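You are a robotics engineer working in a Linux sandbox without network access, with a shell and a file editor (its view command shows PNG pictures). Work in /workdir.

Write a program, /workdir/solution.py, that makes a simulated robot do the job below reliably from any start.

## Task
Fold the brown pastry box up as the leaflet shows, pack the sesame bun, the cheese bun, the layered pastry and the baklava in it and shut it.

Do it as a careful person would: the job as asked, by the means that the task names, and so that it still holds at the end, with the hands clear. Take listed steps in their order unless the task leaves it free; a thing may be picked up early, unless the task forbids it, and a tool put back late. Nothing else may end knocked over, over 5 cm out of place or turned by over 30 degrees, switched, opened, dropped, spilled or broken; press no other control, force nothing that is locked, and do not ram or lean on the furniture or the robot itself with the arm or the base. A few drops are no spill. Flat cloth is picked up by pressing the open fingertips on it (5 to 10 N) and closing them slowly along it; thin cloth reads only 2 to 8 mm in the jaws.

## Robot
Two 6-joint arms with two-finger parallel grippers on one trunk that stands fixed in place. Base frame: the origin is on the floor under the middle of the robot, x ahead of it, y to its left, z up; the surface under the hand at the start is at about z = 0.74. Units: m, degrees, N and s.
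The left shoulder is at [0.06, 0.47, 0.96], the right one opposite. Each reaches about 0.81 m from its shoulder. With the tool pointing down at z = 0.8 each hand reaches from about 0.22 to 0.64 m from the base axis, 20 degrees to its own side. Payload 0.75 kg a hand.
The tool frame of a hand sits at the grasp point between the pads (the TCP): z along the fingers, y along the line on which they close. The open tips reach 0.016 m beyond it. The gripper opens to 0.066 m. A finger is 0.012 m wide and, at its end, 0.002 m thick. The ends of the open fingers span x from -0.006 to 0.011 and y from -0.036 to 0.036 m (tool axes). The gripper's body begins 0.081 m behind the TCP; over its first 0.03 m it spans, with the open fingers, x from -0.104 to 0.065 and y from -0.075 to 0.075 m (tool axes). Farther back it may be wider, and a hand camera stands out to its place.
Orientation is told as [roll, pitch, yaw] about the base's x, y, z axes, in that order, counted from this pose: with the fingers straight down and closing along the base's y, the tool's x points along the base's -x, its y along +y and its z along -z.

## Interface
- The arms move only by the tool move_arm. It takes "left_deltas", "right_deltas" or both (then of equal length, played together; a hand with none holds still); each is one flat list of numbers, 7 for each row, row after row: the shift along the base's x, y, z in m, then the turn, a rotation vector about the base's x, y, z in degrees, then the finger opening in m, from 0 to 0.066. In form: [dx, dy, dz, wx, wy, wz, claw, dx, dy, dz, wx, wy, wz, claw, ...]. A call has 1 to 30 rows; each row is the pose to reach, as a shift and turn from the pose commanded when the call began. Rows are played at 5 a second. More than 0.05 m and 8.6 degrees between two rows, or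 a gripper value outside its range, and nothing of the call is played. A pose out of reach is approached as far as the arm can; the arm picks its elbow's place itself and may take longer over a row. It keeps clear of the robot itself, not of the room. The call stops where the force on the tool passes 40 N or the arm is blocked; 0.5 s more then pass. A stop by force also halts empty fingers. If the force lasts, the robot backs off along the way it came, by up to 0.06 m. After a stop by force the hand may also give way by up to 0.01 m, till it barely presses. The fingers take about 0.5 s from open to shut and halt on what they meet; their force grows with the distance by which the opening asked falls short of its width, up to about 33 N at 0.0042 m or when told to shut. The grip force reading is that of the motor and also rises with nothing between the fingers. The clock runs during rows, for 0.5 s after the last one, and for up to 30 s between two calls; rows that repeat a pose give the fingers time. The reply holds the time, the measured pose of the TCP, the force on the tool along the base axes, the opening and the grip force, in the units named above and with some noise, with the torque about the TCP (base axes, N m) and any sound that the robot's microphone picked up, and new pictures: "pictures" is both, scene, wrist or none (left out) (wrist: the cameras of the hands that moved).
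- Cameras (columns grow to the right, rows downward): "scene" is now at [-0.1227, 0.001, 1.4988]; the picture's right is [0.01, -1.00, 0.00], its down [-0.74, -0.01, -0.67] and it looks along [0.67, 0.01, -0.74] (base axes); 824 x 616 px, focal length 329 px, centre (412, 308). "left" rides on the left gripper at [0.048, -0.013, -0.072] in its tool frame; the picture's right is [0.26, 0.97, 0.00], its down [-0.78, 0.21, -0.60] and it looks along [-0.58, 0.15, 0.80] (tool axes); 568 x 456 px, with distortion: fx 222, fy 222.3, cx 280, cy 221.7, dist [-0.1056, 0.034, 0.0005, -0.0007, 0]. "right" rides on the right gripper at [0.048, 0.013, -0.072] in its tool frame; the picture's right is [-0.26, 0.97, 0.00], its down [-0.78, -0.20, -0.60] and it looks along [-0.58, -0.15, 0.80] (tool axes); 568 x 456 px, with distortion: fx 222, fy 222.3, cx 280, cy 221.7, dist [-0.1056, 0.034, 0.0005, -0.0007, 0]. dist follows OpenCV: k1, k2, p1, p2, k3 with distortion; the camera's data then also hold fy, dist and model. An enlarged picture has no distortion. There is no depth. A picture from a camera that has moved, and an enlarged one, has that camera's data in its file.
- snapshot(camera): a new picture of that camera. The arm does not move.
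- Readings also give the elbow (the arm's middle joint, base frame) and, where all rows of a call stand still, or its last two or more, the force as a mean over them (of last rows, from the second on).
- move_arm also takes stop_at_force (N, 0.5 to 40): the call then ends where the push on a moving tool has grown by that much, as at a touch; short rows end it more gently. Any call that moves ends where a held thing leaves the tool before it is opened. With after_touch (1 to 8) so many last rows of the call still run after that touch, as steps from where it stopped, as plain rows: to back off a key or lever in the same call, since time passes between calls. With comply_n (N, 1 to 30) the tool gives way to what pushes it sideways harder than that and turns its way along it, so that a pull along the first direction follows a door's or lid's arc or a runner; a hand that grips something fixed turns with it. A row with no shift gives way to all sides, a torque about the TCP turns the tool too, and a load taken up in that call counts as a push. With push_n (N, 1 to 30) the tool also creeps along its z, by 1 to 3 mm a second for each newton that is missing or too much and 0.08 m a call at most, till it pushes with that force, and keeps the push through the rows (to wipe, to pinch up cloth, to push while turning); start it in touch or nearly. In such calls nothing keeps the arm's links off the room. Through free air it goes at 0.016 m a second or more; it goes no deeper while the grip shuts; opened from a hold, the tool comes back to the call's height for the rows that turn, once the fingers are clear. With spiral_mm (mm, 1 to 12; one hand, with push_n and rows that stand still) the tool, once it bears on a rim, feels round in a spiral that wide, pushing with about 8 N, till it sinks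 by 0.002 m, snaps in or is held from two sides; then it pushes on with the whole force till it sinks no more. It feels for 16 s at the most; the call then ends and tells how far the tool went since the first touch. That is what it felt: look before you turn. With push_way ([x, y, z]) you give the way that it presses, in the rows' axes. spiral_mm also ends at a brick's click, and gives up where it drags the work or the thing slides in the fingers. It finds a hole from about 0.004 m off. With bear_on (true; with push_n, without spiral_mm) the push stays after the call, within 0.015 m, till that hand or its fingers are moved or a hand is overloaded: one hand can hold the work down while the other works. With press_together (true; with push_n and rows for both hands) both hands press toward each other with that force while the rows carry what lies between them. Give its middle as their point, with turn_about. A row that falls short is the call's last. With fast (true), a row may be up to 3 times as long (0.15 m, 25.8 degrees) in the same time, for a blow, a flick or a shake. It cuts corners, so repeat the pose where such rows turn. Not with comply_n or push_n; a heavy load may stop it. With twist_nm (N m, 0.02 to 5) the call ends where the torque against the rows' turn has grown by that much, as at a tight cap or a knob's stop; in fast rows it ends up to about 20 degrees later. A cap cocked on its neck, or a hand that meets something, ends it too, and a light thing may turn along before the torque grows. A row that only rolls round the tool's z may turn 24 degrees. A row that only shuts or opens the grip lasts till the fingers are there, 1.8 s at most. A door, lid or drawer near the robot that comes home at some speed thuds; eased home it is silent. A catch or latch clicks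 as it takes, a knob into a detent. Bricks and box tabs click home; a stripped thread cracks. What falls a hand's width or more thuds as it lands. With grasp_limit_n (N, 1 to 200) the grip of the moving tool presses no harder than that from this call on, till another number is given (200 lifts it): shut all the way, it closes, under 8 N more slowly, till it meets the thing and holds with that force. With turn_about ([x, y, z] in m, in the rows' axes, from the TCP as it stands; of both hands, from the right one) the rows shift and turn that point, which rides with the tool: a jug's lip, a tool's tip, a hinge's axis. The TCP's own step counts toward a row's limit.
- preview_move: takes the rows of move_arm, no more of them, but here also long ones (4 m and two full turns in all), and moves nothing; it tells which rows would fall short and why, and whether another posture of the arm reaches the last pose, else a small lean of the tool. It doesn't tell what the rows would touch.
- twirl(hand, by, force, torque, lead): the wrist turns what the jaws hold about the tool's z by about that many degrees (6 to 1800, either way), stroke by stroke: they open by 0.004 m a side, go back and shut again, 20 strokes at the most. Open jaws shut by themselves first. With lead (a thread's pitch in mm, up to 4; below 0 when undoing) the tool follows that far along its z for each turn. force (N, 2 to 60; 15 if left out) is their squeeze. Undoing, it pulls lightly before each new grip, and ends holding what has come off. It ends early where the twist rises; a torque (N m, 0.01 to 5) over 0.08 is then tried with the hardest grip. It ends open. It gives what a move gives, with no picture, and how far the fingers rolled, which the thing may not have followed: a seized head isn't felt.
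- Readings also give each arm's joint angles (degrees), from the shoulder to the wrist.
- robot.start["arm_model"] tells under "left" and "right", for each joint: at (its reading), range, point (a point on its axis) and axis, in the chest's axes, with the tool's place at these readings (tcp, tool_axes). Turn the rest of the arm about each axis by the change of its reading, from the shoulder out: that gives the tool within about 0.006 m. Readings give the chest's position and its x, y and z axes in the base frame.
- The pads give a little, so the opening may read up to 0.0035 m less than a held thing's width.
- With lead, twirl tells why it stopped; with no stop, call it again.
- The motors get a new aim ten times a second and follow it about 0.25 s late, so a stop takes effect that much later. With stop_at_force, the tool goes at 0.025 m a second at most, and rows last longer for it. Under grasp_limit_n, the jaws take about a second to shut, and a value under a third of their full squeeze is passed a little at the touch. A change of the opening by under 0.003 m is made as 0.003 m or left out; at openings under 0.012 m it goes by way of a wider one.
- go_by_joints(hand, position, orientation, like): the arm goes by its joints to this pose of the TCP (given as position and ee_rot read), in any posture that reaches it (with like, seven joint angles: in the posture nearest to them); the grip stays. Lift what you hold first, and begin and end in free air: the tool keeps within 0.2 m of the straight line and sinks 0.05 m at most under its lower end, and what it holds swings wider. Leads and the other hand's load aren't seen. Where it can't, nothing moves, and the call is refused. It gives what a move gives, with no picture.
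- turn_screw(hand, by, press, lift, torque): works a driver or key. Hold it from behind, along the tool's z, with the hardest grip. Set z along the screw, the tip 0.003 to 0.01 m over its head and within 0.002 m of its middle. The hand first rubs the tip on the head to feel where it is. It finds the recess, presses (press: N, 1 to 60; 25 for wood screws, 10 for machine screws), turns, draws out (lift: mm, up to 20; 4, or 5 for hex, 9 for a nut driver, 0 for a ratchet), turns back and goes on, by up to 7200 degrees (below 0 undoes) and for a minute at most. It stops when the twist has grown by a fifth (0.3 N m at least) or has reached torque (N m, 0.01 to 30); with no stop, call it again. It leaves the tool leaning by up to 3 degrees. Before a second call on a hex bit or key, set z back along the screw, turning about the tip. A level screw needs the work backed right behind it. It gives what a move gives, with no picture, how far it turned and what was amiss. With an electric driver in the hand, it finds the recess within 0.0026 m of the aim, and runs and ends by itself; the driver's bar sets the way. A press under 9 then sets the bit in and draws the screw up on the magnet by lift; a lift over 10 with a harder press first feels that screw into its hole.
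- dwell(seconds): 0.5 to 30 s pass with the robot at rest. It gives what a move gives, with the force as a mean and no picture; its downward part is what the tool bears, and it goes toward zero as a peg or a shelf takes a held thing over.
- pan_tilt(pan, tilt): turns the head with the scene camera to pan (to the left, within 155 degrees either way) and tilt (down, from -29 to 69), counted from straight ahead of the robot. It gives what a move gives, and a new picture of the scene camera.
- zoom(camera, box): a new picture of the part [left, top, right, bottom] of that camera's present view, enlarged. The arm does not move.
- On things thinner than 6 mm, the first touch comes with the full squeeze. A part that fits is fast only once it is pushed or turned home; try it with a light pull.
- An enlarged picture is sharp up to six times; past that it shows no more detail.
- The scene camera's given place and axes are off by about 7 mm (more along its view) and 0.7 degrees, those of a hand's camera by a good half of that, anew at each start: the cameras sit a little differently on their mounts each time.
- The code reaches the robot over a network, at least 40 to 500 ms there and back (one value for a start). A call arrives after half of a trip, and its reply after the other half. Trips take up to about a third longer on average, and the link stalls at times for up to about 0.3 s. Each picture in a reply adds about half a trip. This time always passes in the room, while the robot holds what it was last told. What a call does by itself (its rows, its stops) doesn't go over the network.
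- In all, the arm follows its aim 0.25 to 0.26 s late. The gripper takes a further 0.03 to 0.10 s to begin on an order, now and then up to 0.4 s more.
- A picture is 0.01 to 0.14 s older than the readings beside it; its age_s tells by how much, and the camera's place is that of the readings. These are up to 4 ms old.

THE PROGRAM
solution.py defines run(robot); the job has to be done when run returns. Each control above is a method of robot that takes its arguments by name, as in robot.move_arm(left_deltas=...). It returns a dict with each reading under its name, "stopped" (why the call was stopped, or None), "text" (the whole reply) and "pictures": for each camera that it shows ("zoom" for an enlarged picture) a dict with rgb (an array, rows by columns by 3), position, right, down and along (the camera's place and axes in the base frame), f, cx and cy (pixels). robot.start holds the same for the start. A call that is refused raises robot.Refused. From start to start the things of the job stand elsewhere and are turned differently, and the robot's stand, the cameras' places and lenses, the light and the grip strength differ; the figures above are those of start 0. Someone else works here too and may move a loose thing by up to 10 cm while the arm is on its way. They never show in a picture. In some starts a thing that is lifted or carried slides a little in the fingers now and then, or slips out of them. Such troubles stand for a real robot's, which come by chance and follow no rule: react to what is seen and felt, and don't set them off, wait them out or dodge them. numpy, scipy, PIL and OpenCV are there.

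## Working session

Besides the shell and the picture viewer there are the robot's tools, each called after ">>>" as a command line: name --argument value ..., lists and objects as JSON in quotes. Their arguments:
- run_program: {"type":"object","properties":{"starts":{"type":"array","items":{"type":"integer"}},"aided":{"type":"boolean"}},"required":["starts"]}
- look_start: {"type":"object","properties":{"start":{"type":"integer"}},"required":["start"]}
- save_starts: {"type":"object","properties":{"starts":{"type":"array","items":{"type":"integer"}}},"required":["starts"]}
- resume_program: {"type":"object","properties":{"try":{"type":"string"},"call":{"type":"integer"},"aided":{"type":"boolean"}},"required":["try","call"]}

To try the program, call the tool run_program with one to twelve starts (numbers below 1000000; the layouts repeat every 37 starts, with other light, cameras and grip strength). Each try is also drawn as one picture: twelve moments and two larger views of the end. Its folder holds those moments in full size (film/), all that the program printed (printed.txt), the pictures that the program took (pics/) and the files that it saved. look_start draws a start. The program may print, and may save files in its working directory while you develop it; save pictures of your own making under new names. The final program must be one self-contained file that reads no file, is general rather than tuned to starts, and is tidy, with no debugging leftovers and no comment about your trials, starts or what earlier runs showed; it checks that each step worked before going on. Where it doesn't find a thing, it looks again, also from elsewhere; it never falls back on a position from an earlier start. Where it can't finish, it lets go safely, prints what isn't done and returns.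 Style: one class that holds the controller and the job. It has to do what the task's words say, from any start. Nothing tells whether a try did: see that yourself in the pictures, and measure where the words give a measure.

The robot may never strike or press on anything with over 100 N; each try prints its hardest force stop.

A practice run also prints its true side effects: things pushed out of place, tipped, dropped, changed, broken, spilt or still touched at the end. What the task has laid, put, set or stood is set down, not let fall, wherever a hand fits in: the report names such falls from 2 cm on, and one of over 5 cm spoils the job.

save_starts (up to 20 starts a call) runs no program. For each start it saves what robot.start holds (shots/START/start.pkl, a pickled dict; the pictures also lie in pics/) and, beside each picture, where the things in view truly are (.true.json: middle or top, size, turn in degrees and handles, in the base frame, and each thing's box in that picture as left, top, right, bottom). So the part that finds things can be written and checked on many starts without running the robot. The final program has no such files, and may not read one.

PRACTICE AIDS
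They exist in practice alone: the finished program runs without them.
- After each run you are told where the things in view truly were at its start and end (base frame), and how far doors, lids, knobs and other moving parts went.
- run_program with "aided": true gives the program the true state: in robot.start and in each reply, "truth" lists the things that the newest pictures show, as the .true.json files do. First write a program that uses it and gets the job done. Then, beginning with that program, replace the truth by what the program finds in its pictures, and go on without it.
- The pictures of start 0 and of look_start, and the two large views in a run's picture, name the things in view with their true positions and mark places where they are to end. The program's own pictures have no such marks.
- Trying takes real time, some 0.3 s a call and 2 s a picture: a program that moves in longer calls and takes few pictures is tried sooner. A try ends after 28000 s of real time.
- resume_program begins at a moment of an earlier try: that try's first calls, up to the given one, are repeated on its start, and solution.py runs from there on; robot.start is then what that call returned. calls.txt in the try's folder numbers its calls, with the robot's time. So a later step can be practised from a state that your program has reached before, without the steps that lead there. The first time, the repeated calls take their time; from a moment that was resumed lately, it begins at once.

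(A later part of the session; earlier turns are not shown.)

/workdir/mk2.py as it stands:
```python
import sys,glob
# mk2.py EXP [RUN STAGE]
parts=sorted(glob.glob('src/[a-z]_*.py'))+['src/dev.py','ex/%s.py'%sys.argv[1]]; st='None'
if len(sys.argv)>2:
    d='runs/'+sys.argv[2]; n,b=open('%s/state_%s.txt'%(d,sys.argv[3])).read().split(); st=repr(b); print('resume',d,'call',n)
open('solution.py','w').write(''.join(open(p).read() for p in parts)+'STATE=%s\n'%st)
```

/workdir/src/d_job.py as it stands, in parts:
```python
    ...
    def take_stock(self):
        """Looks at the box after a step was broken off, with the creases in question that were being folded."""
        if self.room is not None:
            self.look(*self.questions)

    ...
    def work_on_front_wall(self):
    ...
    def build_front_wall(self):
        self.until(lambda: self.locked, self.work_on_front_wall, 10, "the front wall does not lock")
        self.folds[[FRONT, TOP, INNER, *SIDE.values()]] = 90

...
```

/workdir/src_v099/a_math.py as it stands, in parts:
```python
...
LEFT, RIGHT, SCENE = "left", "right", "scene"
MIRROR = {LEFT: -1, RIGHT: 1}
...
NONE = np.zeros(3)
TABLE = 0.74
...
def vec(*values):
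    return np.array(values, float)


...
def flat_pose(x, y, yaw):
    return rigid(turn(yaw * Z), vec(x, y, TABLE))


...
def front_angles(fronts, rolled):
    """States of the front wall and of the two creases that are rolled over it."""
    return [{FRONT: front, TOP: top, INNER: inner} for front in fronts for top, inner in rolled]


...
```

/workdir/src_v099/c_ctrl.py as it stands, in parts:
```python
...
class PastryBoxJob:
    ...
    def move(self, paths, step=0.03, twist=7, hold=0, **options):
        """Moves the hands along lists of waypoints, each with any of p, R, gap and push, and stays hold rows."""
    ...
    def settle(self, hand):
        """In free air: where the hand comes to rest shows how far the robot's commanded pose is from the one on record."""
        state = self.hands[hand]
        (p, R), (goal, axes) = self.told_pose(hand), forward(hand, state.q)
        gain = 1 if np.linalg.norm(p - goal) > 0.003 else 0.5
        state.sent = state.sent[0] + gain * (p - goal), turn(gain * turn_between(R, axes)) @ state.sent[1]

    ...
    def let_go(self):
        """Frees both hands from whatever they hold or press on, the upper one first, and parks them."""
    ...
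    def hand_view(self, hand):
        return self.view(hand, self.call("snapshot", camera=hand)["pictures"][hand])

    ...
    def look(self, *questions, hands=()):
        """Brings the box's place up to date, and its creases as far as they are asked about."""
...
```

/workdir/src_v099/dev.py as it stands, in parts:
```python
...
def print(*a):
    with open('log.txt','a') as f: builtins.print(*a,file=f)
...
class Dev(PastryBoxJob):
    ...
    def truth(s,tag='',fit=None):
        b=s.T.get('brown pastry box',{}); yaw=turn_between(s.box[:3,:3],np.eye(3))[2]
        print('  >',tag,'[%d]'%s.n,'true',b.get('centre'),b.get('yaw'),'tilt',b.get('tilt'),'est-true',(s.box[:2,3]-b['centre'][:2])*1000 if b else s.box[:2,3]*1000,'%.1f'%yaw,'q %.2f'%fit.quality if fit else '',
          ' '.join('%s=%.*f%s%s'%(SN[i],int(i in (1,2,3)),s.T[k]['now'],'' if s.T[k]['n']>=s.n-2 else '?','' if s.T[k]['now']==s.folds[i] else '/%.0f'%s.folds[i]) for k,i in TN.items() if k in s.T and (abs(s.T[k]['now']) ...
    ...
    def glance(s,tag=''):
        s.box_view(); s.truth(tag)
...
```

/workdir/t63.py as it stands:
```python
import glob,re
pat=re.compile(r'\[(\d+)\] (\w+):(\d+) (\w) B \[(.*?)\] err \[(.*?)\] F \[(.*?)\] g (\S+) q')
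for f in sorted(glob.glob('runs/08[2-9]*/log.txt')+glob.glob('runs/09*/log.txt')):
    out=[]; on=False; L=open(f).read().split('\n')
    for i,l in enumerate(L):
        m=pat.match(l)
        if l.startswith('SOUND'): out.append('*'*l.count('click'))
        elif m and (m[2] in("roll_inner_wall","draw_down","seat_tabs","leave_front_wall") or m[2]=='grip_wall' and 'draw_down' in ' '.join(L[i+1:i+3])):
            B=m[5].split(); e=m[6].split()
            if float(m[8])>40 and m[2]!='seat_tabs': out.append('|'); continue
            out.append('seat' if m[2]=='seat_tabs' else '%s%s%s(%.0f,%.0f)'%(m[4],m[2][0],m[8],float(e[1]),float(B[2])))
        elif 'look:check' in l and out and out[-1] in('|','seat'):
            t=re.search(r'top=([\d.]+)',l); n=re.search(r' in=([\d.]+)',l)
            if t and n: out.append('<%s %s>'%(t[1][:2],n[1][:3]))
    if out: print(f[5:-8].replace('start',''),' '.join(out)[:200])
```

```bash
cd /workdir && cat runs/099_start24/printed.txt; grep -n "=====" runs/100_start24/log.txt; awk '/===== s2/,/===== s3/' runs/100_start24/log.txt | cut -c1-220 | head -70
```

```text
Starting over, as the arm was stopped: stopped in row 23 (left hand): the force on the tool passed its limit at 40 N (the readings are from after the stop); the commanded pose is now the measured one.
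Stopped, as the front wall does not lock. Not done: building the front wall, raising the back wall, folding the wings, folding the flap, packing the pastries, shutting the lid.
1:===== s0 call 0 t 0.0
26:===== s1 call 19 t 69.5
102:===== s2 call 117 t 254.5
130:===== s3 call 162 t 381.0
173:===== s4 call 220 t 500.7
196:===== s5 call 254 t 582.7
219:===== s6 call 292 t 707.5
225:===== s7 call 304 t 747.4
326:===== s8 call 420 t 995.5
344:===== end call 440 t 1062.7
===== s2 call 117 t 254.5
  bring_to [395. 175.   0.] from [398.8 168.3  -1.3]
  > look:confirm_box [119] true [0.399, 0.17, 0.741] 0.0 tilt 0 est-true [-0.2 -2.2] -1.3 q 0.82 bw=2/0 lid=-2/0 S+=90/93 S-=92/90 W-=1/0 E+f=-40/-40 E+b=-40/-40 E-f=-41/-40 E-b=-41/-43
[120] hover:1084 r B [  -0.8 -190.    19.8] err [-0.9 -0.4  0.4] F [0.7 1.5 1.3] g 50.0 q [ 46  43  87  37  33 110]
[121] press_down:1099 r B [  -1.  -190.2    7. ] err [-1.  -0.7  1.7] F [-1.4 -1.9 20.8] g 50.0 q [ 46  44  87  38  31 109]
  > look:fold_ear [122] true [0.399, 0.172, 0.742] 0.0 tilt 0 est-true [ 0.  -2.1] -1.1 q 0.82 bw=2/0 lid=-2?/0 S+=90/93 S-=92/90 W-=1?/0 E+f=-40/-40 E+b=-40?/-40 E-f=-41/-40 E-b=-41?/-43
[125] hover:1084 l B [108.5 116.4  74.9] err [-0.  -0.1  0.8] F [-0.2  0.8  1.2] g 44.6 q [ 21  32  88   2  56 -82]
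[126] fold_ear:1334 l B [ 92.  122.4  32.9] err [-1.7 -1.3 -0.7] F [ 1.5 -0.6 -1.8] g 21.2 q [ 21  34  94   2  48 -82]
[128] fold_ear:1335 l B [70.3 53.2 32.5] err [-0.4 -1.2  0.6] F [-5.2  2.7  2.6] g 2.5 q [ 30  35  91   2  51 100]
[129] fold_ear:1337 l B [48.7 90.  99.7] err [ 0.9  0.6 -0.6] F [-0.4 -0.8 -1.9] g 20.2 q [27 23 98  2 56 28]
  > look:check [132] true [0.399, 0.172, 0.742] 0.0 tilt 0 est-true [-0.3 -2.2] -1.0 q 0.85 bw=1/0 lid=-2?/0 S+=92/94 S-=92/90 W-=1?/0 E+f=-40/-40 E+b=88/88 E-f=-41/-40 E-b=-41?/-43
[134] hover:1084 l B [-111.3  115.5   74.5] err [0.1 0.2 1.6] F [-0.3  0.6  1.8] g 45.4 q [ 34   7 131   8  46 138]
[135] fold_ear:1334 l B [-92.6 124.4  33.7] err [1.1 0.7 0.1] F [-1.2  0.4  0.8] g 18.7 q [ 31  15 130   8  39 134]
[137] fold_ear:1335 l B [-69.3  52.   32.6] err [ 1.3 -2.4  0.6] F [ 3.9 -2.8 -2.9] g 2.5 q [ 39  23 115   8  45 -30]
[138] fold_ear:1337 l B [-46.4  90.5  99.5] err [ 1.4  1.1 -0.9] F [ 0.3 -1.1 -2.5] g 20.2 q [ 32  14 113   7  57  33]
  > look:check [141] true [0.399, 0.172, 0.742] 0.0 tilt 0 est-true [-0.5 -1.8] -1.0 q 0.87 bw=1?/0 lid=-1?/0 S+=92/94 S-=92/91 W-=1?/0 E+f=-40/-40 E+b=88/88 E-f=-41/-40 E-b=88/88
SETTLE left [-3.1 -2.1  0.4]
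[143] hover:1084 l B [ 108.  -117.7   74.2] err [ 0.  -1.2 -0.2] F [ 0.4 -1.9  2.5] g 45.4 q [ 37  44  71  22  45 132]
[144] fold_ear:1334 l B [  96.7 -121.7   31.8] err [ 3.   2.  -1.7] F [ 4.8 -3.2 -2.6] g 22.0 q [ 38  47  74  23  39 131]
[146] fold_ear:1335 l B [ 69.5 -60.3  34.8] err [ 1.2 -4.8  3. ] F [-2.6 -0.5  0. ] g 2.9 q [ 41  47  69   2  61 -21]
[147] fold_ear:1337 l B [ 50.9 -88.6  99.9] err [ 3.   2.2 -0.5] F [ 1.  -0.5 -1.6] g 20.2 q [41 49 52  8 83 46]
SETTLE left [ 3.8  1.4 -1.7]
  > look:check [150] true [0.397, 0.172, 0.742] 0.0 tilt 0 est-true [-0.1 -1.8] -0.7 q 0.78 bw=2?/0 lid=-1?/0 S+=87/89 S-=92/91 W-=1?/0 E+f=85/87 E+b=88/88 E-f=-41/-40 E-b=88/88
[153] hover:1084 l B [-110.3 -116.1   74.4] err [-0.8  0.5  1.1] F [ 0.9 -0.7  1.3] g 45.4 q [ 50  27 102  37  44 -76]
[154] fold_ear:1334 l B [ -93.1 -122.2   34.1] err [0.7 1.6 0.6] F [-2.7  2.9  1. ] g 21.2 q [ 48  34  99  40  41 -80]
[156] fold_ear:1335 l B [-71.  -60.9  33.1] err [-2.7 -5.4  1.3] F [ 4.1 -7.   0. ] g 2.9 q [ 50  33  96   9  53 112]
[157] fold_ear:1337 l B [-47.9 -90.2 100.5] err [0.  0.6 0.2] F [-0.1  0.2 -3.1] g 20.2 q [53 30 86  1 61 52]
  > look:check [160] true [0.397, 0.172, 0.742] 0.0 tilt 0 est-true [0.1 0.4] -0.8 q 0.78 bw=2?/0 lid=-1?/0 S+=87/89 S-=90/88 W-=1?/0 E+f=85/87 E+b=88/88 E-f=85/83 E-b=88/88
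===== s3 call 162 t 381.0
```

```bash
cd /workdir && cat > ex/r24.py <<'E'
def experiment(b):
    for h in MIRROR: b.settle(h)
    b.box=flat_pose(.35,.145,0); b.folds[FRONT]=20
    b.look(front_angles(np.arange(0,60,1.5),((0,0),(5,5))))
    try: b.build_front_wall()
    except Setback as e: print('FAILED',e)
    b.glance('end'); print('DONE',b.clicks)
E
python3 mk2.py r24 100_start24 s3
```

```text
resume runs/100_start24 call 162
```

>>> resume_program --try "runs/099_start24" --call 179 --aided true

```text
start 24: the program ran to its end; ended at 502 s after 31 calls; force stops 0; side effects: none; picture: runs/101_start24/film.png
truly, at the start (base frame, m): brown pastry box middle [0.403, -0.021, 0.741], turned 15.0 degrees; sesame bun middle [0.332, -0.276, 0.759], turned -139.0 degrees; brown pastry box inside top [0.402, -0.019, 0.743], turned 15.0 degrees; cheese bun middle [0.338, -0.408, 0.759], turned -139.0 degrees; layered pastry middle [0.27, -0.329, 0.757], turned -139.0 degrees; baklava middle [0.4, -0.355, 0.756], turned -139.0 degrees; brown pastry box left side middle [0.293, -0.049, 0.741], turned to 0.0 degrees (shut 90.0, open 0.0); brown pastry box left back ear middle [0.264, 0.065, 0.741], turned to 0.0 degrees (shut 90.0, open 0.0); brown pastry box back wall middle [0.373, 0.094, 0.741], turned to -0.0 degrees (shut 90.0, open 0.0); pastry pan middle [0.335, -0.342, 0.744], turned -139.0 degrees; brown pastry box left front ear middle [0.323, -0.163, 0.741], turned to -0.0 degrees (shut 90.0, open 0.0); brown pastry box front wall middle [0.432, -0.135, 0.741], turned to -0.0 degrees (shut 90.0, open 0.0); brown pastry box left lid wing middle [0.244, 0.181, 0.741], turned to 0.0 degrees (shut 90.0, open 0.0); brown pastry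 box wall top middle [0.44, -0.164, 0.741], turned to -0.0 degrees (shut 90.0, open 0.0); brown pastry box lid middle [0.344, 0.203, 0.741], turned to 0.0 degrees (shut 90.0, open 0.0); brown pastry box right side middle [0.512, 0.008, 0.741], turned to 0.0 degrees (shut 90.0, open 0.0)
truly, at the end (base frame, m): brown pastry box middle [0.355, 0.15, 0.742], turned 1.0 degrees; sesame bun middle [0.332, -0.276, 0.759], turned -139.0 degrees; brown pastry box inside top [0.355, 0.151, 0.743], turned 1.0 degrees; cheese bun middle [0.338, -0.408, 0.759], turned -139.0 degrees; layered pastry middle [0.27, -0.329, 0.757], turned -139.0 degrees; baklava middle [0.4, -0.355, 0.756], turned -139.0 degrees; brown pastry box lid flap middle [0.352, 0.489, 0.743], turned to 0.1 degrees (shut 90.0, open 0.0); brown pastry box left lid wing middle [0.25, 0.383, 0.743], turned to 1.3 degrees (shut 90.0, open 0.0); brown pastry box lid middle [0.353, 0.381, 0.743], turned to -2.1 degrees (shut 90.0, open 0.0); pastry pan middle [0.335, -0.342, 0.744], turned -139.0 degrees; brown pastry box right lid wing middle [0.456, 0.385, 0.743], turned to 0.1 degrees (shut 90.0, open 0.0); brown pastry box left back ear middle [0.297, 0.238, 0.768], turned to 88.3 degrees (shut 90.0, open 0.0); brown pastry box back wall middle [0.354, 0.268, 0.742], turned to 1.9 degrees (shut 90.0, open 0.0); red napkin middle [0.579, 0.575, 0.761], its own corners [[0.563, 0.575, 0.751], [0.668, 0.58, 0.741], [0.531, 0.512, 0.752], [0.474, 0.561, 0.741]], 18% lying open; brown pastry box right back ear middle [0.411, 0.239, 0.768], turned to 87.9 degrees (shut 90.0, open 0.0)
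truly, parts that move: brown pastry box left side turns from 90 (shut) to 0 (open) degrees: 0 at the start, 0 to 160 on the way, 89.9 at the end; brown pastry box left back ear turns from 90 (shut) to 0 (open) degrees: 0 at the start, -75 to 156.2 on the way, 88.3 at the end; brown pastry box back wall turns from 90 (shut) to 0 (open) degrees: -0 at the start, -0 to 18.4 on the way, 1.9 at the end; brown pastry box left front ear turns from 90 (shut) to 0 (open) degrees: -0 at the start, -75.1 to 150.6 on the way, 89.6 at the end; brown pastry box front wall turns from 90 (shut) to 0 (open) degrees: -0 at the start, -3.7 to 90.2 on the way, 89.5 at the end; brown pastry box left lid wing turns from 90 (shut) to 0 (open) degrees: 0 at the start, 0 to 1.4 on the way, 1.3 at the end; brown pastry box wall top turns from 90 (shut) to 0 (open) degrees: -0 at the start, -0.1 to 95.1 on the way, 95 at the end; brown pastry box lid turns from 90 (shut) to 0 (open) degrees: 0 at the start, -2.1 to 0 on the way, -2.1 at the end
```

```bash
cd /workdir && cut -c1-250 runs/101_start24/log.txt | head -60; cat runs/101_start24/calls.txt | tail -35 | head -40
```

```text
  > look:experiment [163] true [0.355, 0.15, 0.741] 0.0 tilt 0 est-true [-0.6 -1.7] -0.6 q 0.86 fw=-0.0/20 in=0.0/-2 bw=2/0 lid=-2/0 S+=87/89 S-=90/88 W-=1/0 E+f=85/87 E+b=88/88 E-f=85/83 E-b=88/88
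  bring_to [350. 145.   0.] from [354.4 148.3  -0.6]
  > look:confirm_box [165] true [0.355, 0.15, 0.741] 0.0 tilt 0 est-true [-0.5 -1.8] -0.6 q 0.84 fw=19.3/20 in=0.1/-2 bw=2/0 lid=-2/0 S+=90/89 S-=89/88 W-=1/0 E+f=85/87 E+b=88/88 E-f=84/83 E-b=88/88
[166] hover:1092 l B [ 0.1 27.6 20. ] err [0.2 1.4 0.8] F [-0.1 -0.2  1.6] g 0.7 q [ 31  30 111  41  42  92]
[167] press_down:1107 l B [-0.7 28.4  4.1] err [-0.6  2.2 -1. ] F [ 0.6  0.6 18.2] g 0.4 q [ 31  32 111  42  40  90]
  > look:hold_floor [168] true [0.355, 0.15, 0.741] 0.0 tilt 0 est-true [-0.6 -1.9] -0.6 q 0.85 fw=19.3/20 in=0.1?/-2 bw=2/0 lid=-2/0 S+=90/89 S-=89/88 W-=1?/0 E+f=85/87 E+b=88/88 E-f=84/83 E-b=88/88
[170] hover:1092 r B [   0.3 -218.1   23.7] err [ 0.3 -1.1 -1.3] F [-0.8 -0.4  1.9] g 11.5 q [ 43  34 108  67  26 -14]
[171] stand_front_wall_up:1390 r B [  3.5 -90.2 102.7] err [ 3.5 -3.6 -0.8] F [-3.7 -6.3  2.1] g 62.3 q [52 37 85 40 32 25]
STOPPED stopped in row 26 (right hand): the held thing left the tool; the commanded pose is now the measured one []
[173] roll_inner_wall:1403 r B [  0.9 -81.6  22.1] err [0.9 0.9 1.6] F [ 3.5  7.6 -1. ] g 11.9 q [ 71  58  56 -34  58  88]
[174] roll_inner_wall:1404 r B [  0.8 -82.8  21.7] err [ 0.8 -0.3  1.2] F [ -5.3 -12.9   5.1] g 8.6 q [ 71  59  54 -34  60  87]
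SOUND ['heard: click, click']
[175] roll_inner_wall:1407 r B [  1.  -87.1  21.6] err [ 0.2 -0.  -0.2] F [ 3.4  7.4 -4.3] g 8.3 q [ 71  58  55 -34  59  87]
[176] draw_down:1415 r B [  1.  -87.1  21.6] err [ 0.2  0.  -0.2] F [3.2 8.4 0. ] g 9.0 q [ 71  58  55 -34  59  87]
[177] draw_down:1418 r B [ -0.6 -87.2   8.5] err [-1.4 -0.1 -4.5] F [ 0.2  1.3 11.5] g 9.4 q [ 71  60  55 -34  58  88]
[178] leave_front_wall:1424 r B [  0.5 -86.5  15.7] err [-0.3 -0.4 -3.3] F [-0.5  0.8 -3.4] g 50.0 q [ 71  60  54 -34  59  88]
SETTLE left [ 3.2 -3.   6.5]
  > look:check [183] true [0.356, 0.152, 0.741] 1.0 tilt 0 est-true [-0.6  0.2] -0.1 q 0.85 fw=89.5?/85 top=81.3?/84 in=97.8?/102 bw=2/0 lid=-2/0 S+=90?/89 S-=90?/88 W-=1/0 E+f=90?/87 E+b=88/88 E-f=90?/83 E-b=88/88
  > look:confirm_box [185] true [0.356, 0.152, 0.741] 1.0 tilt 0 est-true [-0.3 -0.4] -0.0 q 0.73 fw=89.5/90 top=81.3/90 in=97.8/90 bw=2/0 lid=-2/0 S+=90/89 S-=90/88 W-=1/0 E+f=90/87 E+b=88/88 E-f=90/83 E-b=88/88
[186] hover:1092 r B [ -3.2 -80.8  73.3] err [-2.8  0.6  0.8] F [0.1 1.1 1.2] g 60.1 q [ 56  44  72  28  39 129]
[187] press_down:1107 r B [ -3.1 -80.7  57.6] err [-2.8  0.6 -0.9] F [ 2.1  4.7 16.1] g 60.1 q [ 56  46  73  29  37 128]
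[188] seat_tabs:1432 r B [ -3.2 -81.2  56.4] err [-2.8  0.1 -2.1] F [ 3.6  4.4 29.1] g 60.1 q [ 56  46  73  29  37 128]
  > look:check [192] true [0.355, 0.15, 0.742] 1.0 tilt 0 est-true [-0.1 -0.9] -0.0 q 0.90 fw=89.5?/86 top=95.0?/74 in=84.2?/110 bw=2/0 lid=-2/0 S+=90?/89 S-=90?/88 W-=1/0 E+f=90?/87 E+b=88/88 E-f=90?/83 E-b=88/88
  > end [193] true [0.355, 0.15, 0.742] 1.0 tilt 0 est-true [-0.1 -0.9] -0.0  fw=89.5?/90 top=95.0?/90 in=84.2?/90 bw=2/0 lid=-2/0 S+=90?/90 S-=90?/90 W-=1/0 E+f=90?/87 E+b=88/88 E-f=90?/83 E-b=88/88
DONE 2
176 427.5 s move_arm
177 429.0 s move_arm
178 434.9 s move_arm
179 435.0 s zoom
180 435.1 s zoom
181 438.9 s move_arm
182 439.0 s zoom
183 440.4 s move_arm
184 441.9 s move_arm
185 442.0 s zoom
186 447.0 s move_arm
187 448.4 s move_arm
188 451.3 s move_arm
189 458.1 s move_arm
190 458.8 s move_arm
191 460.6 s move_arm
192 462.5 s move_arm
193 464.0 s move_arm
194 465.6 s move_arm
195 467.6 s move_arm
196 468.9 s move_arm
197 471.0 s move_arm
198 475.9 s move_arm
199 476.0 s zoom
200 476.1 s zoom
201 485.8 s move_arm
202 485.9 s zoom
203 486.8 s move_arm
204 488.5 s move_arm
205 491.1 s move_arm
206 492.4 s move_arm
207 498.8 s move_arm
208 498.9 s zoom
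209 499.0 s zoom
210 502.4 s zoom
```

```bash
cd /workdir && cat > ex/r24b.py <<'E'
def experiment(b):
    for h in MIRROR: b.settle(h)
    b.box=flat_pose(.35,.145,0); b.folds[[FRONT,TOP,INNER]]=50,30,30
    sprung = front_angles(range(15, 76, 3), [(top, inner) for top in (5, 30, 55) for inner in range(5, 80, 10)])
    b.look(sprung)
    try: b.build_front_wall()
    except Setback as e: print('FAILED',e)
    b.glance('end'); print('DONE',b.clicks)
E
python3 mk2.py r24b 100_start24 s3
```

```text
resume runs/100_start24 call 162
```

>>> resume_program --try "runs/099_start24" --call 195 --aided true

```text
start 24: the program ran to its end; ended at 917 s after 225 calls; force stops 1, the hardest at 40 N; side effects: none; picture: runs/102_start24/film.png
truly, at the start (base frame, m): brown pastry box middle [0.403, -0.021, 0.741], turned 15.0 degrees; sesame bun middle [0.332, -0.276, 0.759], turned -139.0 degrees; brown pastry box inside top [0.402, -0.019, 0.743], turned 15.0 degrees; cheese bun middle [0.338, -0.408, 0.759], turned -139.0 degrees; layered pastry middle [0.27, -0.329, 0.757], turned -139.0 degrees; baklava middle [0.4, -0.355, 0.756], turned -139.0 degrees; brown pastry box left side middle [0.293, -0.049, 0.741], turned to 0.0 degrees (shut 90.0, open 0.0); brown pastry box left back ear middle [0.264, 0.065, 0.741], turned to 0.0 degrees (shut 90.0, open 0.0); brown pastry box back wall middle [0.373, 0.094, 0.741], turned to -0.0 degrees (shut 90.0, open 0.0); pastry pan middle [0.335, -0.342, 0.744], turned -139.0 degrees; brown pastry box left front ear middle [0.323, -0.163, 0.741], turned to -0.0 degrees (shut 90.0, open 0.0); brown pastry box front wall middle [0.432, -0.135, 0.741], turned to -0.0 degrees (shut 90.0, open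 0.0); brown pastry box left lid wing middle [0.244, 0.181, 0.741], turned to 0.0 degrees (shut 90.0, open 0.0); brown pastry box wall top middle [0.44, -0.164, 0.741], turned to -0.0 degrees (shut 90.0, open 0.0); brown pastry box lid middle [0.344, 0.203, 0.741], turned to 0.0 degrees (shut 90.0, open 0.0); brown pastry box right side middle [0.512, 0.008, 0.741], turned to 0.0 degrees (shut 90.0, open 0.0)
truly, at the end (base frame, m): brown pastry box middle [0.363, 0.152, 0.741], turned 2.0 degrees; sesame bun middle [0.332, -0.276, 0.759], turned -139.0 degrees; brown pastry box inside top [0.363, 0.154, 0.743], turned 2.0 degrees; cheese bun middle [0.338, -0.408, 0.759], turned -139.0 degrees; layered pastry middle [0.27, -0.329, 0.757], turned -139.0 degrees; baklava middle [0.4, -0.355, 0.756], turned -139.0 degrees; brown pastry box lid flap middle [0.351, 0.491, 0.745], turned to 0.0 degrees (shut 90.0, open 0.0); brown pastry box left lid wing middle [0.252, 0.383, 0.745], turned to 1.2 degrees (shut 90.0, open 0.0); brown pastry box lid middle [0.355, 0.383, 0.744], turned to -2.0 degrees (shut 90.0, open 0.0); pastry pan middle [0.335, -0.342, 0.744], turned -139.0 degrees; brown pastry box right lid wing middle [0.457, 0.39, 0.744], turned to 0.1 degrees (shut 90.0, open 0.0); brown pastry box left back ear middle [0.302, 0.239, 0.769], turned to 87.6 degrees (shut 90.0, open 0.0); brown pastry box back wall middle [0.359, 0.27, 0.743], turned to 2.4 degrees (shut 90.0, open 0.0); red napkin middle [0.579, 0.575, 0.761], its own corners [[0.563, 0.575, 0.751], [0.668, 0.58, 0.741], [0.531, 0.512, 0.752], [0.474, 0.561, 0.741]], 18% lying open; brown pastry box right back ear middle [0.418, 0.244, 0.769], turned to 87.1 degrees (shut 90.0, open 0.0)
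truly, parts that move: brown pastry box left side turns from 90 (shut) to 0 (open) degrees: 0 at the start, 0 to 90 on the way, 88.4 at the end; brown pastry box left back ear turns from 90 (shut) to 0 (open) degrees: 0 at the start, 0 to 88.4 on the way, 87.6 at the end; brown pastry box back wall turns from 90 (shut) to 0 (open) degrees: -0 at the start, -0 to 2.6 on the way, 2.4 at the end; brown pastry box left front ear turns from 90 (shut) to 0 (open) degrees: -0 at the start, -0 to 90.5 on the way, 86.1 at the end; brown pastry box front wall turns from 90 (shut) to 0 (open) degrees: -0 at the start, -0 to 90.5 on the way, 51.8 at the end; brown pastry box left lid wing turns from 90 (shut) to 0 (open) degrees: 0 at the start, 0 to 1.3 on the way, 1.2 at the end; brown pastry box wall top turns from 90 (shut) to 0 (open) degrees: -0 at the start, -0 to 95.8 on the way, 32 at the end; brown pastry box lid turns from 90 (shut) to 0 (open) degrees: 0 at the start, -2.1 to 0 on the way, -2 at the end
```

```bash
cd /workdir && grep -v "confirm_box\|hold_floor\|bring_to" runs/102_start24/log.txt | cut -c1-235 | sed 's/bw=.*E+f/E+f/' | head -90
```

```text
SETTLE left [ 4.3 -2.9  6.3]
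  > look:experiment [163] true [0.36, 0.152, 0.741] 1.0 tilt 0 est-true [-0.2  0.2] -0.1 q 0.87 fw=-0.0/49 top=-0.1/21 in=0.0/68 E+f=85/87 E+b=88/88 E-f=85/83 E-b=88/88
[166] hover:1092 l B [-2.2 25.7 20.2] err [-2.2 -0.2  1. ] F [1.  0.1 1.2] g 0.0 q [ 30  30 111  41  43  92]
[167] press_down:1107 l B [-3.4 25.9  4.1] err [-3.3 -0.1 -1.1] F [ 1.1 -1.2 17.5] g 0.0 q [ 30  32 111  42  41  90]
[170] hover:1092 r B [  -0.9 -100.4   70. ] err [-0.9  1.7  2.7] F [0.7 0.4 2.4] g 64.4 q [50 41 90 60 28  2]
[171] stand_front_wall_up:1390 r B [ -1.1 -49.3  74.3] err [-1.1 -3.9 -1.2] F [ -6.2 -16.9   7.2] g 65.5 q [53 47 76 48 31 18]
[172] roll_inner_wall:1403 r B [  2.2 -58.3  30.6] err [ 2.2 24.2 10.1] F [ 5.6 16.4  0. ] g 43.6 q [ 70  59  53 -33  58  87]
[173] roll_inner_wall:1404 r B [  2.  -58.2  29.6] err [ 2.  24.3  9.1] F [-2.3 -5.8  6. ] g 43.6 q [ 71  60  51 -33  60  86]
[174] leave_front_wall:1424 r B [  1.7 -82.1  27.9] err [1.7 1.4 1.4] F [-0.6 -2.6 -1.3] g 50.4 q [ 71  60  50 -33  60  85]
  > look:check [179] true [0.36, 0.152, 0.741] 1.0 tilt 0 est-true [-0.3 -0.1] 0.1 q 0.84 fw=49.5?/48 top=20.6?/13 in=65.1?/76 E+f=87?/87 E+b=88/88 E-f=87?/83 E-b=88/88
[182] hover:1092 l B [-0.3 25.1 20.4] err [-0.2 -0.3  1.3] F [0.5 0.4 1.6] g 0.0 q [ 30  30 111  41  42  93]
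[183] press_down:1107 l B [-1.6 25.4  4.1] err [-1.5  0.  -1.1] F [ 0.3 -0.9 19.9] g 0.0 q [ 30  32 111  42  40  90]
[186] hover:1092 r B [  -0.5 -104.7   67.8] err [-0.5 -0.8  1.8] F [0.8 0.9 2.3] g 63.7 q [49 40 91 61 28  1]
[187] stand_front_wall_up:1390 r B [ -4.  -45.9  75.6] err [-4.  -0.5  0.1] F [ -6.9 -14.5   5.2] g 64.4 q [54 47 76 48 30 19]
STOPPED stopped in row 8 (right hand): the held thing left the tool; the commanded pose is now the measured one []
STOPPED stopped in row 7 (right hand): the held thing left the tool; the commanded pose is now the measured one []
[190] roll_inner_wall:1403 r B [ -0.4 -80.   20.4] err [-0.4  2.5 -0.1] F [ 3.6 11.1 -4.5] g 11.5 q [ 70  60  53 -33  59  86]
[191] roll_inner_wall:1404 r B [ -0.5 -81.4  20.2] err [-0.5  1.1 -0.3] F [ -4.6 -11.8   2.4] g 8.3 q [ 70  60  51 -33  60  85]
[192] roll_inner_wall:1407 r B [ -1.5 -85.8  17. ] err [-1.  -0.3 -3.2] F [-0.2 -0.8 -2.6] g 8.6 q [ 71  60  52 -33  59  85]
[193] draw_down:1415 r B [ -1.7 -85.8  17.1] err [-1.2 -0.2 -3.2] F [1.7 6.7 0.2] g 8.6 q [ 71  60  52 -33  59  85]
[194] draw_down:1418 r B [ -1.7 -85.7  12.8] err [-1.3 -0.2 -0.2] F [-0.8 -3.  16.1] g 8.6 q [ 71  61  52 -33  59  86]
[195] leave_front_wall:1424 r B [ -2.5 -82.4  15.4] err [-2.   2.2 -3.6] F [ 1.1  4.6 -4.4] g 50.4 q [ 71  61  51 -33  59  86]
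SETTLE left [ 2.  -3.7  7.1]
  > look:check [200] true [0.36, 0.153, 0.741] 1.0 tilt 0 est-true [-0.4 -0.1] 0.0 q 0.84 fw=51.7?/47 top=32.0?/38 in=69.1?/68 E+f=87?/87 E+b=88/88 E-f=87?/83 E-b=88/88
[203] hover:1092 l B [-1.2 26.4 19. ] err [-0.9  0.7 -0.1] F [ 0.7 -0.7  1. ] g 0.0 q [ 30  30 111  41  42  91]
[204] press_down:1107 l B [-3.1 27.   4. ] err [-2.8  1.3 -1.2] F [-1.6  2.1 24. ] g 0.0 q [ 30  32 111  42  41  90]
[207] hover:1092 r B [  -1.3 -104.7   66.2] err [-1.3 -0.2  0.6] F [-0.8 -1.1  2.3] g 63.7 q [50 41 90 60 28  2]
[208] stand_front_wall_up:1390 r B [ -4.4 -46.5  75.5] err [-4.4 -1.1 -0. ] F [ -7.4 -16.6   6.8] g 64.4 q [54 47 76 47 31 20]
STOPPED stopped in row 11 (right hand): the held thing left the tool; the commanded pose is now the measured one []
STOPPED stopped in row 4 (right hand): the held thing left the tool; the commanded pose is now the measured one []
[211] roll_inner_wall:1403 r B [  2.3 -81.6  21. ] err [2.3 0.9 0.5] F [ 4.4 10.7 -2.8] g 12.2 q [ 70  60  52 -33  59  86]
[212] roll_inner_wall:1404 r B [  2.2 -83.9  20.8] err [ 2.2 -1.4  0.3] F [ -3.4 -10.7   4.2] g 8.6 q [ 70  61  51 -33  61  85]
[213] roll_inner_wall:1407 r B [  2.1 -88.1  21.3] err [-0.   0.1  0.5] F [ 2.5  8.4 -1.5] g 8.6 q [ 70  60  52 -33  59  85]
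[214] draw_down:1415 r B [  2.  -88.1  21.3] err [-0.1  0.1  0.5] F [ 0.9  3.2 -0.8] g 8.6 q [ 70  60  52 -33  59  85]
[215] draw_down:1418 r B [  0.3 -88.5   8.3] err [-1.8 -0.3 -4.7] F [ 0.2  1.1 12.9] g 9.0 q [ 70  61  52 -33  58  86]
[216] leave_front_wall:1424 r B [  0.8 -86.3  13.6] err [-1.4  0.9 -5.4] F [ 0.7  2.9 -4. ] g 50.8 q [ 70  61  51 -33  59  85]
SETTLE left [ 4.1 -2.1  6.9]
  > look:check [221] true [0.363, 0.153, 0.741] 1.0 tilt 0 est-true [-0.4 -0.1] -0.1 q 0.86 fw=51.7?/47 top=32.0?/37 in=69.1?/68 E+f=86?/87 E+b=88/88 E-f=87?/83 E-b=88/88
[224] hover:1092 l B [-3.2 24.9 19.1] err [-2.8 -0.9 -0.1] F [-0.1 -0.5  1.6] g 0.0 q [ 30  30 110  41  43  92]
[225] press_down:1107 l B [-3.9 25.4  3.9] err [-3.5 -0.4 -1.2] F [-1.1  1.4 23.3] g 0.0 q [ 30  32 111  42  41  89]
[228] hover:1092 r B [  -0.8 -104.    66.8] err [-0.8  0.   0.8] F [-0.7 -0.2  2.2] g 64.1 q [49 41 90 60 28  2]
[229] stand_front_wall_up:1390 r B [ -4.  -45.9  75.6] err [-4.  -0.6  0.1] F [ -8.3 -16.    5.6] g 65.2 q [54 47 75 47 31 20]
STOPPED stopped in row 11 (right hand): the held thing left the tool; the commanded pose is now the measured one []
[231] roll_inner_wall:1403 r B [  1.8 -78.5  21.2] err [1.8 4.  0.7] F [ 3.6  9.4 -3.9] g 15.1 q [ 70  60  52 -33  59  86]
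[232] roll_inner_wall:1404 r B [  1.1 -82.   21. ] err [1.1 0.5 0.5] F [ -5.  -12.4   4.4] g 8.6 q [ 70  61  51 -33  60  85]
[233] roll_inner_wall:1407 r B [  1.  -86.3  22. ] err [-0.1  0.   1. ] F [ 2.   6.  -2.2] g 7.9 q [ 70  60  51 -33  60  85]
[234] draw_down:1415 r B [  0.9 -86.3  21.9] err [-0.2 -0.   1. ] F [1.6 0.7 0. ] g 8.6 q [ 70  60  51 -32  60  85]
[235] draw_down:1418 r B [ -0.6 -86.7   8.5] err [-1.7 -0.4 -4.5] F [ 2.1  2.9 10.4] g 9.0 q [ 70  62  51 -33  58  85]
[236] leave_front_wall:1424 r B [ -0.3 -82.9  16.5] err [-1.4  2.4 -2.5] F [-0.1  1.3 -2.5] g 50.8 q [ 70  61  50 -32  60  85]
SETTLE left [ 3.7 -3.6  7.4]
  > look:check [241] true [0.367, 0.156, 0.741] 1.0 tilt 0 est-true [-0.9 -0.4] 0.1 q 0.84 fw=51.7?/47 top=32.0?/35 in=69.1?/69 E+f=86?/87 E+b=88/88 E-f=86?/83 E-b=88/88
[244] hover:1092 l B [86.   0.3 40.1] err [-1.6  0.3  0.1] F [-0.5 -0.2  1.4] g 25.9 q [ 36  40  80   4  60 128]
[245] grip_wall:1165 l B [85.6  0.5 38.5] err [-2.   0.5 -1.5] F [-0.2 -0.7  3.9] g 2.2 q [ 36  40  81   4  60 128]
[246] lead:1177 l B [72.4 -8.3 38.7] err [ 0.9  2.4 -1.3] F [ 5.  -3.1 -2.4] g 2.2 q [ 38  39  82   4  59 130]
[247] release_wall:1168 l B [88.   2.5 38.5] err [ 0.5  2.5 -1.5] F [ 4.5 -3.2 -1.8] g 25.9 q [ 38  39  82   4  59 130]
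[254] hover:1092 l B [-2.8 25.  18.7] err [-2.6 -0.8 -0.4] F [0.1 0.1 1.9] g 0.0 q [ 31  29 112  42  42  91]
[255] press_down:1107 l B [-3.4 26.   4. ] err [-3.2  0.1 -1.2] F [-0.2 -0.7 21.1] g 0.0 q [ 31  32 112  43  40  90]
[258] hover:1092 r B [  -1.9 -102.4   68. ] err [-1.9  1.6  2. ] F [-1.1  0.5  1.7] g 64.4 q [50 39 94 64 26 -2]
[259] stand_front_wall_up:1390 r B [ -4.1 -45.9  76.7] err [-4.1 -0.5  1.2] F [ -6.3 -17.7   8.3] g 65.5 q [55 45 80 50 28 18]
STOPPED stopped in row 10 (right hand): the held thing left the tool; the commanded pose is now the measured one []
STOPPED stopped in row 5 (right hand): the held thing left the tool; the commanded pose is now the measured one []
[262] roll_inner_wall:1403 r B [  0.2 -80.1  19. ] err [ 0.2  2.4 -1.5] F [ 3.   7.4 -4.1] g 14.4 q [ 71  58  56 -34  58  88]
[263] roll_inner_wall:1404 r B [ -0.2 -83.   19.1] err [-0.2 -0.5 -1.4] F [ -3.8 -11.6   1.9] g 8.6 q [ 71  59  55 -33  59  88]
[264] roll_inner_wall:1407 r B [ -0.1 -87.   19.2] err [0.1 0.3 0.1] F [ 2.7  5.8 -3.2] g 13.0 q [ 71  58  57 -34  58  89]
[265] draw_down:1415 r B [ -0.9 -87.4  19.3] err [-0.7 -0.   0.2] F [1.5 0.7 0. ] g 8.3 q [ 71  58  57 -34  58  88]
[266] draw_down:1418 r B [ -1.1 -87.   18.7] err [-0.8  0.4  5.7] F [-2.2 -4.9 19.9] g 8.3 q [ 72  58  56 -34  58  89]
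[267] leave_front_wall:1424 r B [ -2.3 -82.7  21.4] err [-2.   3.7  2.4] F [-0.4 -0.8 -2.3] g 50.0 q [ 72  59  55 -33  58  88]
SETTLE left [ 2.8 -3.4  6. ]
  > look:check [272] true [0.354, 0.152, 0.741] 1.0 tilt 0 est-true [-0.6 -0.1] -0.2 q 0.84 fw=51.9?/48 top=32.0?/29 in=69.1?/76 E+f=87?/87 E+b=87/88 E-f=86?/83 E-b=88/88
[275] hover:1092 l B [-1.5 25.4 20.2] err [-1.5  0.   1.1] F [-0.2 -0.3  1.8] g 0.0 q [ 31  29 112  41  42  91]
[276] press_down:1107 l B [-2.1 26.1  4.3] err [-2.   0.7 -0.9] F [-0.5 -2.6 17.2] g 0.0 q [ 31  31 112  43  40  89]
[279] hover:1092 r B [  -2.6 -103.9   65.1] err [-2.6 -0.8 -1.6] F [-1.6 -2.9  2.5] g 64.4 q [50 40 92 61 27  2]
[280] stand_front_wall_up:1390 r B [ -3.9 -46.   75.6] err [-3.9 -0.6  0.1] F [ -5.6 -14.9   4.8] g 65.2 q [55 46 78 48 29 20]
STOPPED stopped in row 8 (right hand): the held thing left the tool; the commanded pose is now the measured one []
STOPPED stopped in row 4 (right hand): the held thing left the tool; the commanded pose is now the measured one []
[283] roll_inner_wall:1403 r B [  2.3 -80.9  21.1] err [2.3 1.6 0.6] F [ 3.9 10.1 -3.1] g 11.9 q [ 71  59  54 -33  59  87]
[284] roll_inner_wall:1404 r B [  2.1 -82.5  21. ] err [2.1 0.  0.5] F [ -5.8 -13.    4.6] g 8.6 q [ 71  60  52 -33  60  86]
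[285] roll_inner_wall:1407 r B [  2.5 -86.5  21. ] err [ 0.4  0.3 -0. ] F [ 0.3  3.3 -1.9] g 10.1 q [ 71  60  53 -33  59  86]
[286] draw_down:1415 r B [  2.1 -86.5  21.1] err [0.  0.2 0.1] F [ 1.5  3.2 -0.7] g 8.6 q [ 71  60  53 -33  59  86]
[287] draw_down:1418 r B [  2.3 -86.3  12.7] err [ 0.2  0.4 -0.3] F [-1.  -2.3 14.7] g 9.0 q [ 71  61  52 -33  59  86]
[288] leave_front_wall:1424 r B [  1.4 -85.6  13.1] err [-0.7  0.2 -5.9] F [-0.3  1.9 -4.3] g 50.0 q [ 71  61  52 -33  59  86]
SETTLE left [ 3.4 -3.5  7.4]
  > look:check [293] true [0.358, 0.156, 0.741] 2.0 tilt 0 est-true [-0.3  0. ] 0.8 q 0.82 fw=51.8?/47 top=32.0?/37 in=69.1?/67 E+f=87?/87 E+b=87/88 E-f=86?/83 E-b=88/88
[296] hover:1092 l B [-3.2 25.7 19.9] err [-2.5 -0.3  0.7] F [ 0.9 -0.   2.1] g 0.0 q [ 30  29 112  42  42  91]
[297] press_down:1107 l B [-3.8 26.4  4. ] err [-3.1  0.5 -1.2] F [-0.9  0.4 21.1] g 0.0 q [ 30  31 112  43  40  89]
[300] hover:1092 r B [  -2.3 -102.5   67.5] err [-2.3  1.5  1.5] F [0.4 0.8 1.9] g 63.7 q [50 41 89 60 29  2]
[301] stand_front_wall_up:1390 r B [ -4.9 -45.9  75.9] err [-4.9 -0.5  0.4] F [ -4.7 -13.7   5.3] g 64.8 q [54 47 75 47 31 20]
STOPPED stopped in row 10 (right hand): the held thing left the tool; the commanded pose is now the measured one []
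[303] roll_inner_wall:1403 r B [  0.9 -80.8  21.5] err [0.9 1.7 1. ] F [ 3.9 11.1 -3.2] g 11.5 q [ 70  60  52 -33  58  85]
[304] roll_inner_wall:1404 r B [  0.7 -82.1  21.4] err [0.7 0.4 0.9] F [ -5.1 -11.6   3.5] g 8.6 q [ 70  61  51 -33  60  84]
```

```bash
cd /workdir && python3 t63.py 2>&1 | tail -40; cat > ex/r24c.py <<'E'
def experiment(b):
    for h in MIRROR: b.settle(h)
    b.box=flat_pose(.35,.145,0); b.folds[[FRONT,TOP,INNER]]=50,30,30
    sprung = front_angles(range(15, 76, 3), [(top, inner) for top in (5, 30, 55) for inner in range(5, 80, 10)])
    b.look(sprung)
    old=b.draw_down
    def peek(tag):
        b.hand_view(RIGHT); b.hand_view(LEFT); b.truth(tag); print('   grip',b.reading['right_gripper_force'])
    def draw_down(hand):
        peek('before')
        old(hand); peek('stroke0')
        for force,push in ((10,17),(13,22),(17,27),(20,30)):
            if b.clicks>=2: break
            p=b.hands[hand].p
            b.move({hand:[dict(push=NONE),dict(gap=0.013),{},dict(p=vec(*p[:2],TABLE+0.026))]},step=0.005,hold=1); peek('up')
            b.move({hand:dict(gap=0.0)},hold=4,grasp_limit_n=force); peek('grip')
            b.move({hand:dict(p=vec(*p[:2],TABLE+0.015),push=-push*Z)},step=0.002,hold=2); peek('stroke%d'%force)
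    b.draw_down=draw_down
    b.questions=[sprung + front_angles((87, 90), ((75, 104), (90, 90)))]
    for _ in range(3):
        if b.clicks<2:
            try: b.work_on_front_wall()
            except Setback as e: print('SETBACK',e); b.let_go(); b.take_stock()
    b.glance('end'); print('DONE',b.clicks)
E
python3 mk2.py r24c 100_start24 s3
```

```text
089_49 rr14.7(5,22) rr8.4(-1,22) rd10.1(1,19) rd10.2(1,19) rd8.6(-0,6) | <74 104> ** seat <93 85.>
089_51 rr13.0(5,23) rr8.3(1,23) rd10.1(2,20) rd10.1(2,20) rd10.3(2,7) | <50 64.> rr11.3(-0,20) rr8.5(-1,21) rd9.4(-1,20) rd8.5(-1,20) rd8.6(-1,15) ** | <78 100> seat <95 84.>
089_52 rr13.7(6,24) rr8.3(2,24) rd9.9(3,21) rd10.2(3,21) rd10.4(3,7) | <51 64.> rr11.3(1,24) rr8.4(-1,23) rd10.1(0,20) rd10.2(0,20) rd8.5(-1,7) | <75 103> ** seat <94 85.>
089_75 rr13.8(5,22) rr8.3(0,22) rd9.9(1,19) rd10.1(1,19) rd8.5(0,6) | <75 103> ** seat <94 85.>
090_44 rr17.6(7,23) rr16.7(6,23) | <52 47.> rr14.1(4,22) rr8.5(-1,22) rd9.7(-0,19) rd9.7(-0,19) rd9.1(-2,8) | <75 103> ** seat <95 84.>
090_74 rr17.0(9,21) rr8.5(1,21) rd8.8(1,19) rd9.5(2,20) rd9.5(1,8) | <78 101> ** seat <94 84.>
090_81 rr11.6(2,22) rr8.2(-1,22) rd10.0(1,20) rd10.0(1,20) rd8.6(-1,8) | <75 103> ** seat <95 84.>
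090_93 rr14.3(5,23) rr8.4(0,23) rd10.1(1,20) rd8.6(0,20) ** rd8.8(0,18) | <79 100> seat <93 85.>
092_113 rr16.2(6,21) rr8.4(-2,22) rd8.6(-2,19) rd8.4(-1,20) ** rd9.5(-1,8) | <79 99.> seat <95 84.>
092_116 rr16.0(7,23) rr8.4(0,24) rd8.6(0,21) rd8.4(0,21) rd8.4(0,21) | <74 104> ** seat <95 84.>
092_117 rr14.8(6,21) rr8.7(0,21) rd8.9(-0,17) rd9.9(1,18) rd9.1(0,9) | <75 103> ** seat <95 85.>
092_122 rr14.3(5,23) rr8.5(-0,23) rd8.5(-0,20) rd8.5(-0,20) ** rd8.7(1,17) | <79 99.> seat <90 88.>
092_127 rr11.2(1,21) rr8.6(-0,21) rd8.6(-1,19) ** rd8.5(-0,19) rd8.5(-0,19) | <79 99.> seat <95 84.>
092_129 rr16.7(8,23) rr14.1(6,23) | <52 50.> rr12.8(4,23) rr8.4(-0,23) rd10.1(1,19) rd8.8(0,19) ** rd9.0(1,15) | <79 99.> seat <94 84.>
093_117 rr15.4(6,23) rr8.6(-0,23) rd10.1(1,21) rd8.9(0,20) ** rd8.9(0,9) | <79 99.> seat <94 84.>
093_122 rr16.1(6,22) rr8.5(-1,22) rd8.3(-1,22) rd9.0(-0,22) ** rd9.2(0,9) | <80 99.> seat <95 84.>
093_150 rr16.0(6,22) rr11.6(2,23) rd10.9(1,23) rd10.9(1,22) rd11.2(1,8) | <51 63.> rr13.1(1,23) rr8.7(-2,23) rd8.8(-3,19) rd8.7(-3,20) ** rd9.2(-3,9) | <79 99.> seat <94 84.>
093_154 rr13.9(7,20) rr8.4(2,20) rd10.4(3,18) rd10.3(3,18) rd10.4(3,8) | <50 64.> rr12.5(4,19) rr8.4(0,19) rd10.1(2,19) rd10.1(3,19) rd9.3(2,8) | <75 103> ** seat <91 87.>
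093_159 rr12.6(5,23) rr8.2(1,23) rd10.2(2,19) rd10.2(2,19) rd10.2(2,6) | <50 64.> rr14.3(0,23) rr8.8(-2,23) rd10.5(-1,20) rd8.5(-2,20) ** rd8.8(-1,14) | <78 100> seat <85 93.>
094_122 rr13.8(6,24) rr10.3(2,24) rd11.3(0,23) rd8.5(1,23) ** rd9.0(2,19) | <79 99.> seat <93 85.>
094_150 rr15.5(5,21) rr11.9(2,22) rd11.4(1,22) rd11.1(2,21) rd11.2(1,8) | <69 107> seat <70 107> lg8.3(0,25) ld11.6(2,24) ld10.2(2,24) ld10.5(2,9) seat <69 108> lg8.3(1,26) ld11.2(2,25) ld10.5(2,24) ld11.2(3,
094_153 rr14.2(5,22) rr8.3(0,22) rd10.2(2,21) rd8.6(0,21) ** rd8.9(1,16) | <79 99.> seat <95 84.>
094_191 rr16.2(6,23) rr8.4(-2,23) rd9.8(-0,21) rd9.8(-0,21) rd9.2(-1,7) | <79 99.> ** seat <93 85.>
094_196 rr13.7(5,22) rr8.4(1,22) rd10.3(2,18) rd10.3(2,18) rd8.7(1,7) | <76 102> ** seat <93 85.>
094_198 rr12.5(1,21) rr8.3(-1,21) rd10.1(0,19) rd8.6(-0,19) ** rd9.1(0,14) | <79 99.> seat <93 85.>
094_202 rr14.5(6,22) rr8.3(-0,22) rd9.9(1,22) rd10.2(1,21) rd10.6(2,8) | <50 64.> rr11.9(0,21) rr8.3(-2,21) rd9.9(-1,20) rd8.6(-2,20) ** rd8.9(-1,17) | <79 100> seat <94 84.>
094_203 rr17.6(8,21) rr8.6(-1,22) rd9.4(-0,21) rd8.6(-0,21) rd8.6(0,20) | <76 102> ** seat <95 84.>
095_150 ld10.5(1,21) ld8.8(1,21) ** ld9.2(3,7) | <80 98.> seat <95 84.>
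096_202 rr14.5(5,22) rr9.6(1,22) rr12.5(-1,22) rd8.6(-1,22) ** rd8.9(-0,20) | <80 99.> seat <95 84.>
097_150 rr17.7(8,22) rr14.6(5,22) | <52 51.> rr13.6(4,23) rr8.7(-1,23) rr8.8(-0,22) rd8.5(-1,23) ** rd9.0(-1,8) | <80 98.> seat <94 84.>
098_222 rr15.0(5,22) rr8.3(-1,23) rr8.6(-0,23) rd9.0(-0,23) ** rd9.3(-0,9) | <80 98.> seat <94 85.>
098_223 rr13.3(4,22) rr8.4(-0,22) rr10.1(0,20) rd8.6(-0,20) ** rd8.9(0,15) | <80 99.> seat <95 85.>
098_224 rr14.0(3,22) rr8.6(-2,22) rr8.6(-0,20) rd8.5(-1,20) rd8.5(-1,20) | <76 103> ** seat <93 85.>
098_225 rr14.6(5,23) rr8.5(-0,23) rr9.0(-1,21) rd8.6(-1,21) ** rd8.8(-0,17) | <79 99.> seat <94 85.>
098_226 rr13.8(5,22) rr8.6(-0,22) rr8.6(-0,22) rd8.6(-0,23) ** rd8.8(0,17) | <79 99.> seat <95 84.>
098_229 rr15.9(5,20) rr8.4(-2,20) rr10.0(0,18) rd8.6(-0,18) ** rd8.6(-0,17) | <80 99.> seat <95 84.>
098_230 rr13.6(5,22) rr8.4(-0,22) rr8.4(-0,21) rd8.8(-0,21) ** rd9.6(-0,7) | <80 98.> seat <93 85.>
098_231 rr12.5(2,23) rr8.4(-1,23) rr10.3(0,23) rd9.9(-0,23) rd8.4(-0,23) ** rd8.7(-0,13) | <79 99.> seat <95 84.>
098_232 rr12.0(0,23) rr8.7(-0,23) rr9.0(-1,22) rd9.0(-1,22) ** rd9.2(-1,9) | <80 98.> seat <95 84.>
098_234 rr17.2(7,22) rr15.8(6,22) | <52 49.> rr14.6(4,26) rr13.0(4,26) | <52 55.> rr13.0(1,22) rr8.5(-3,22) rr10.1(0,21) rd8.6(-0,21) ** rd9.0(0,17) | <79 99.> seat <92 86.>
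resume runs/100_start24 call 162
```

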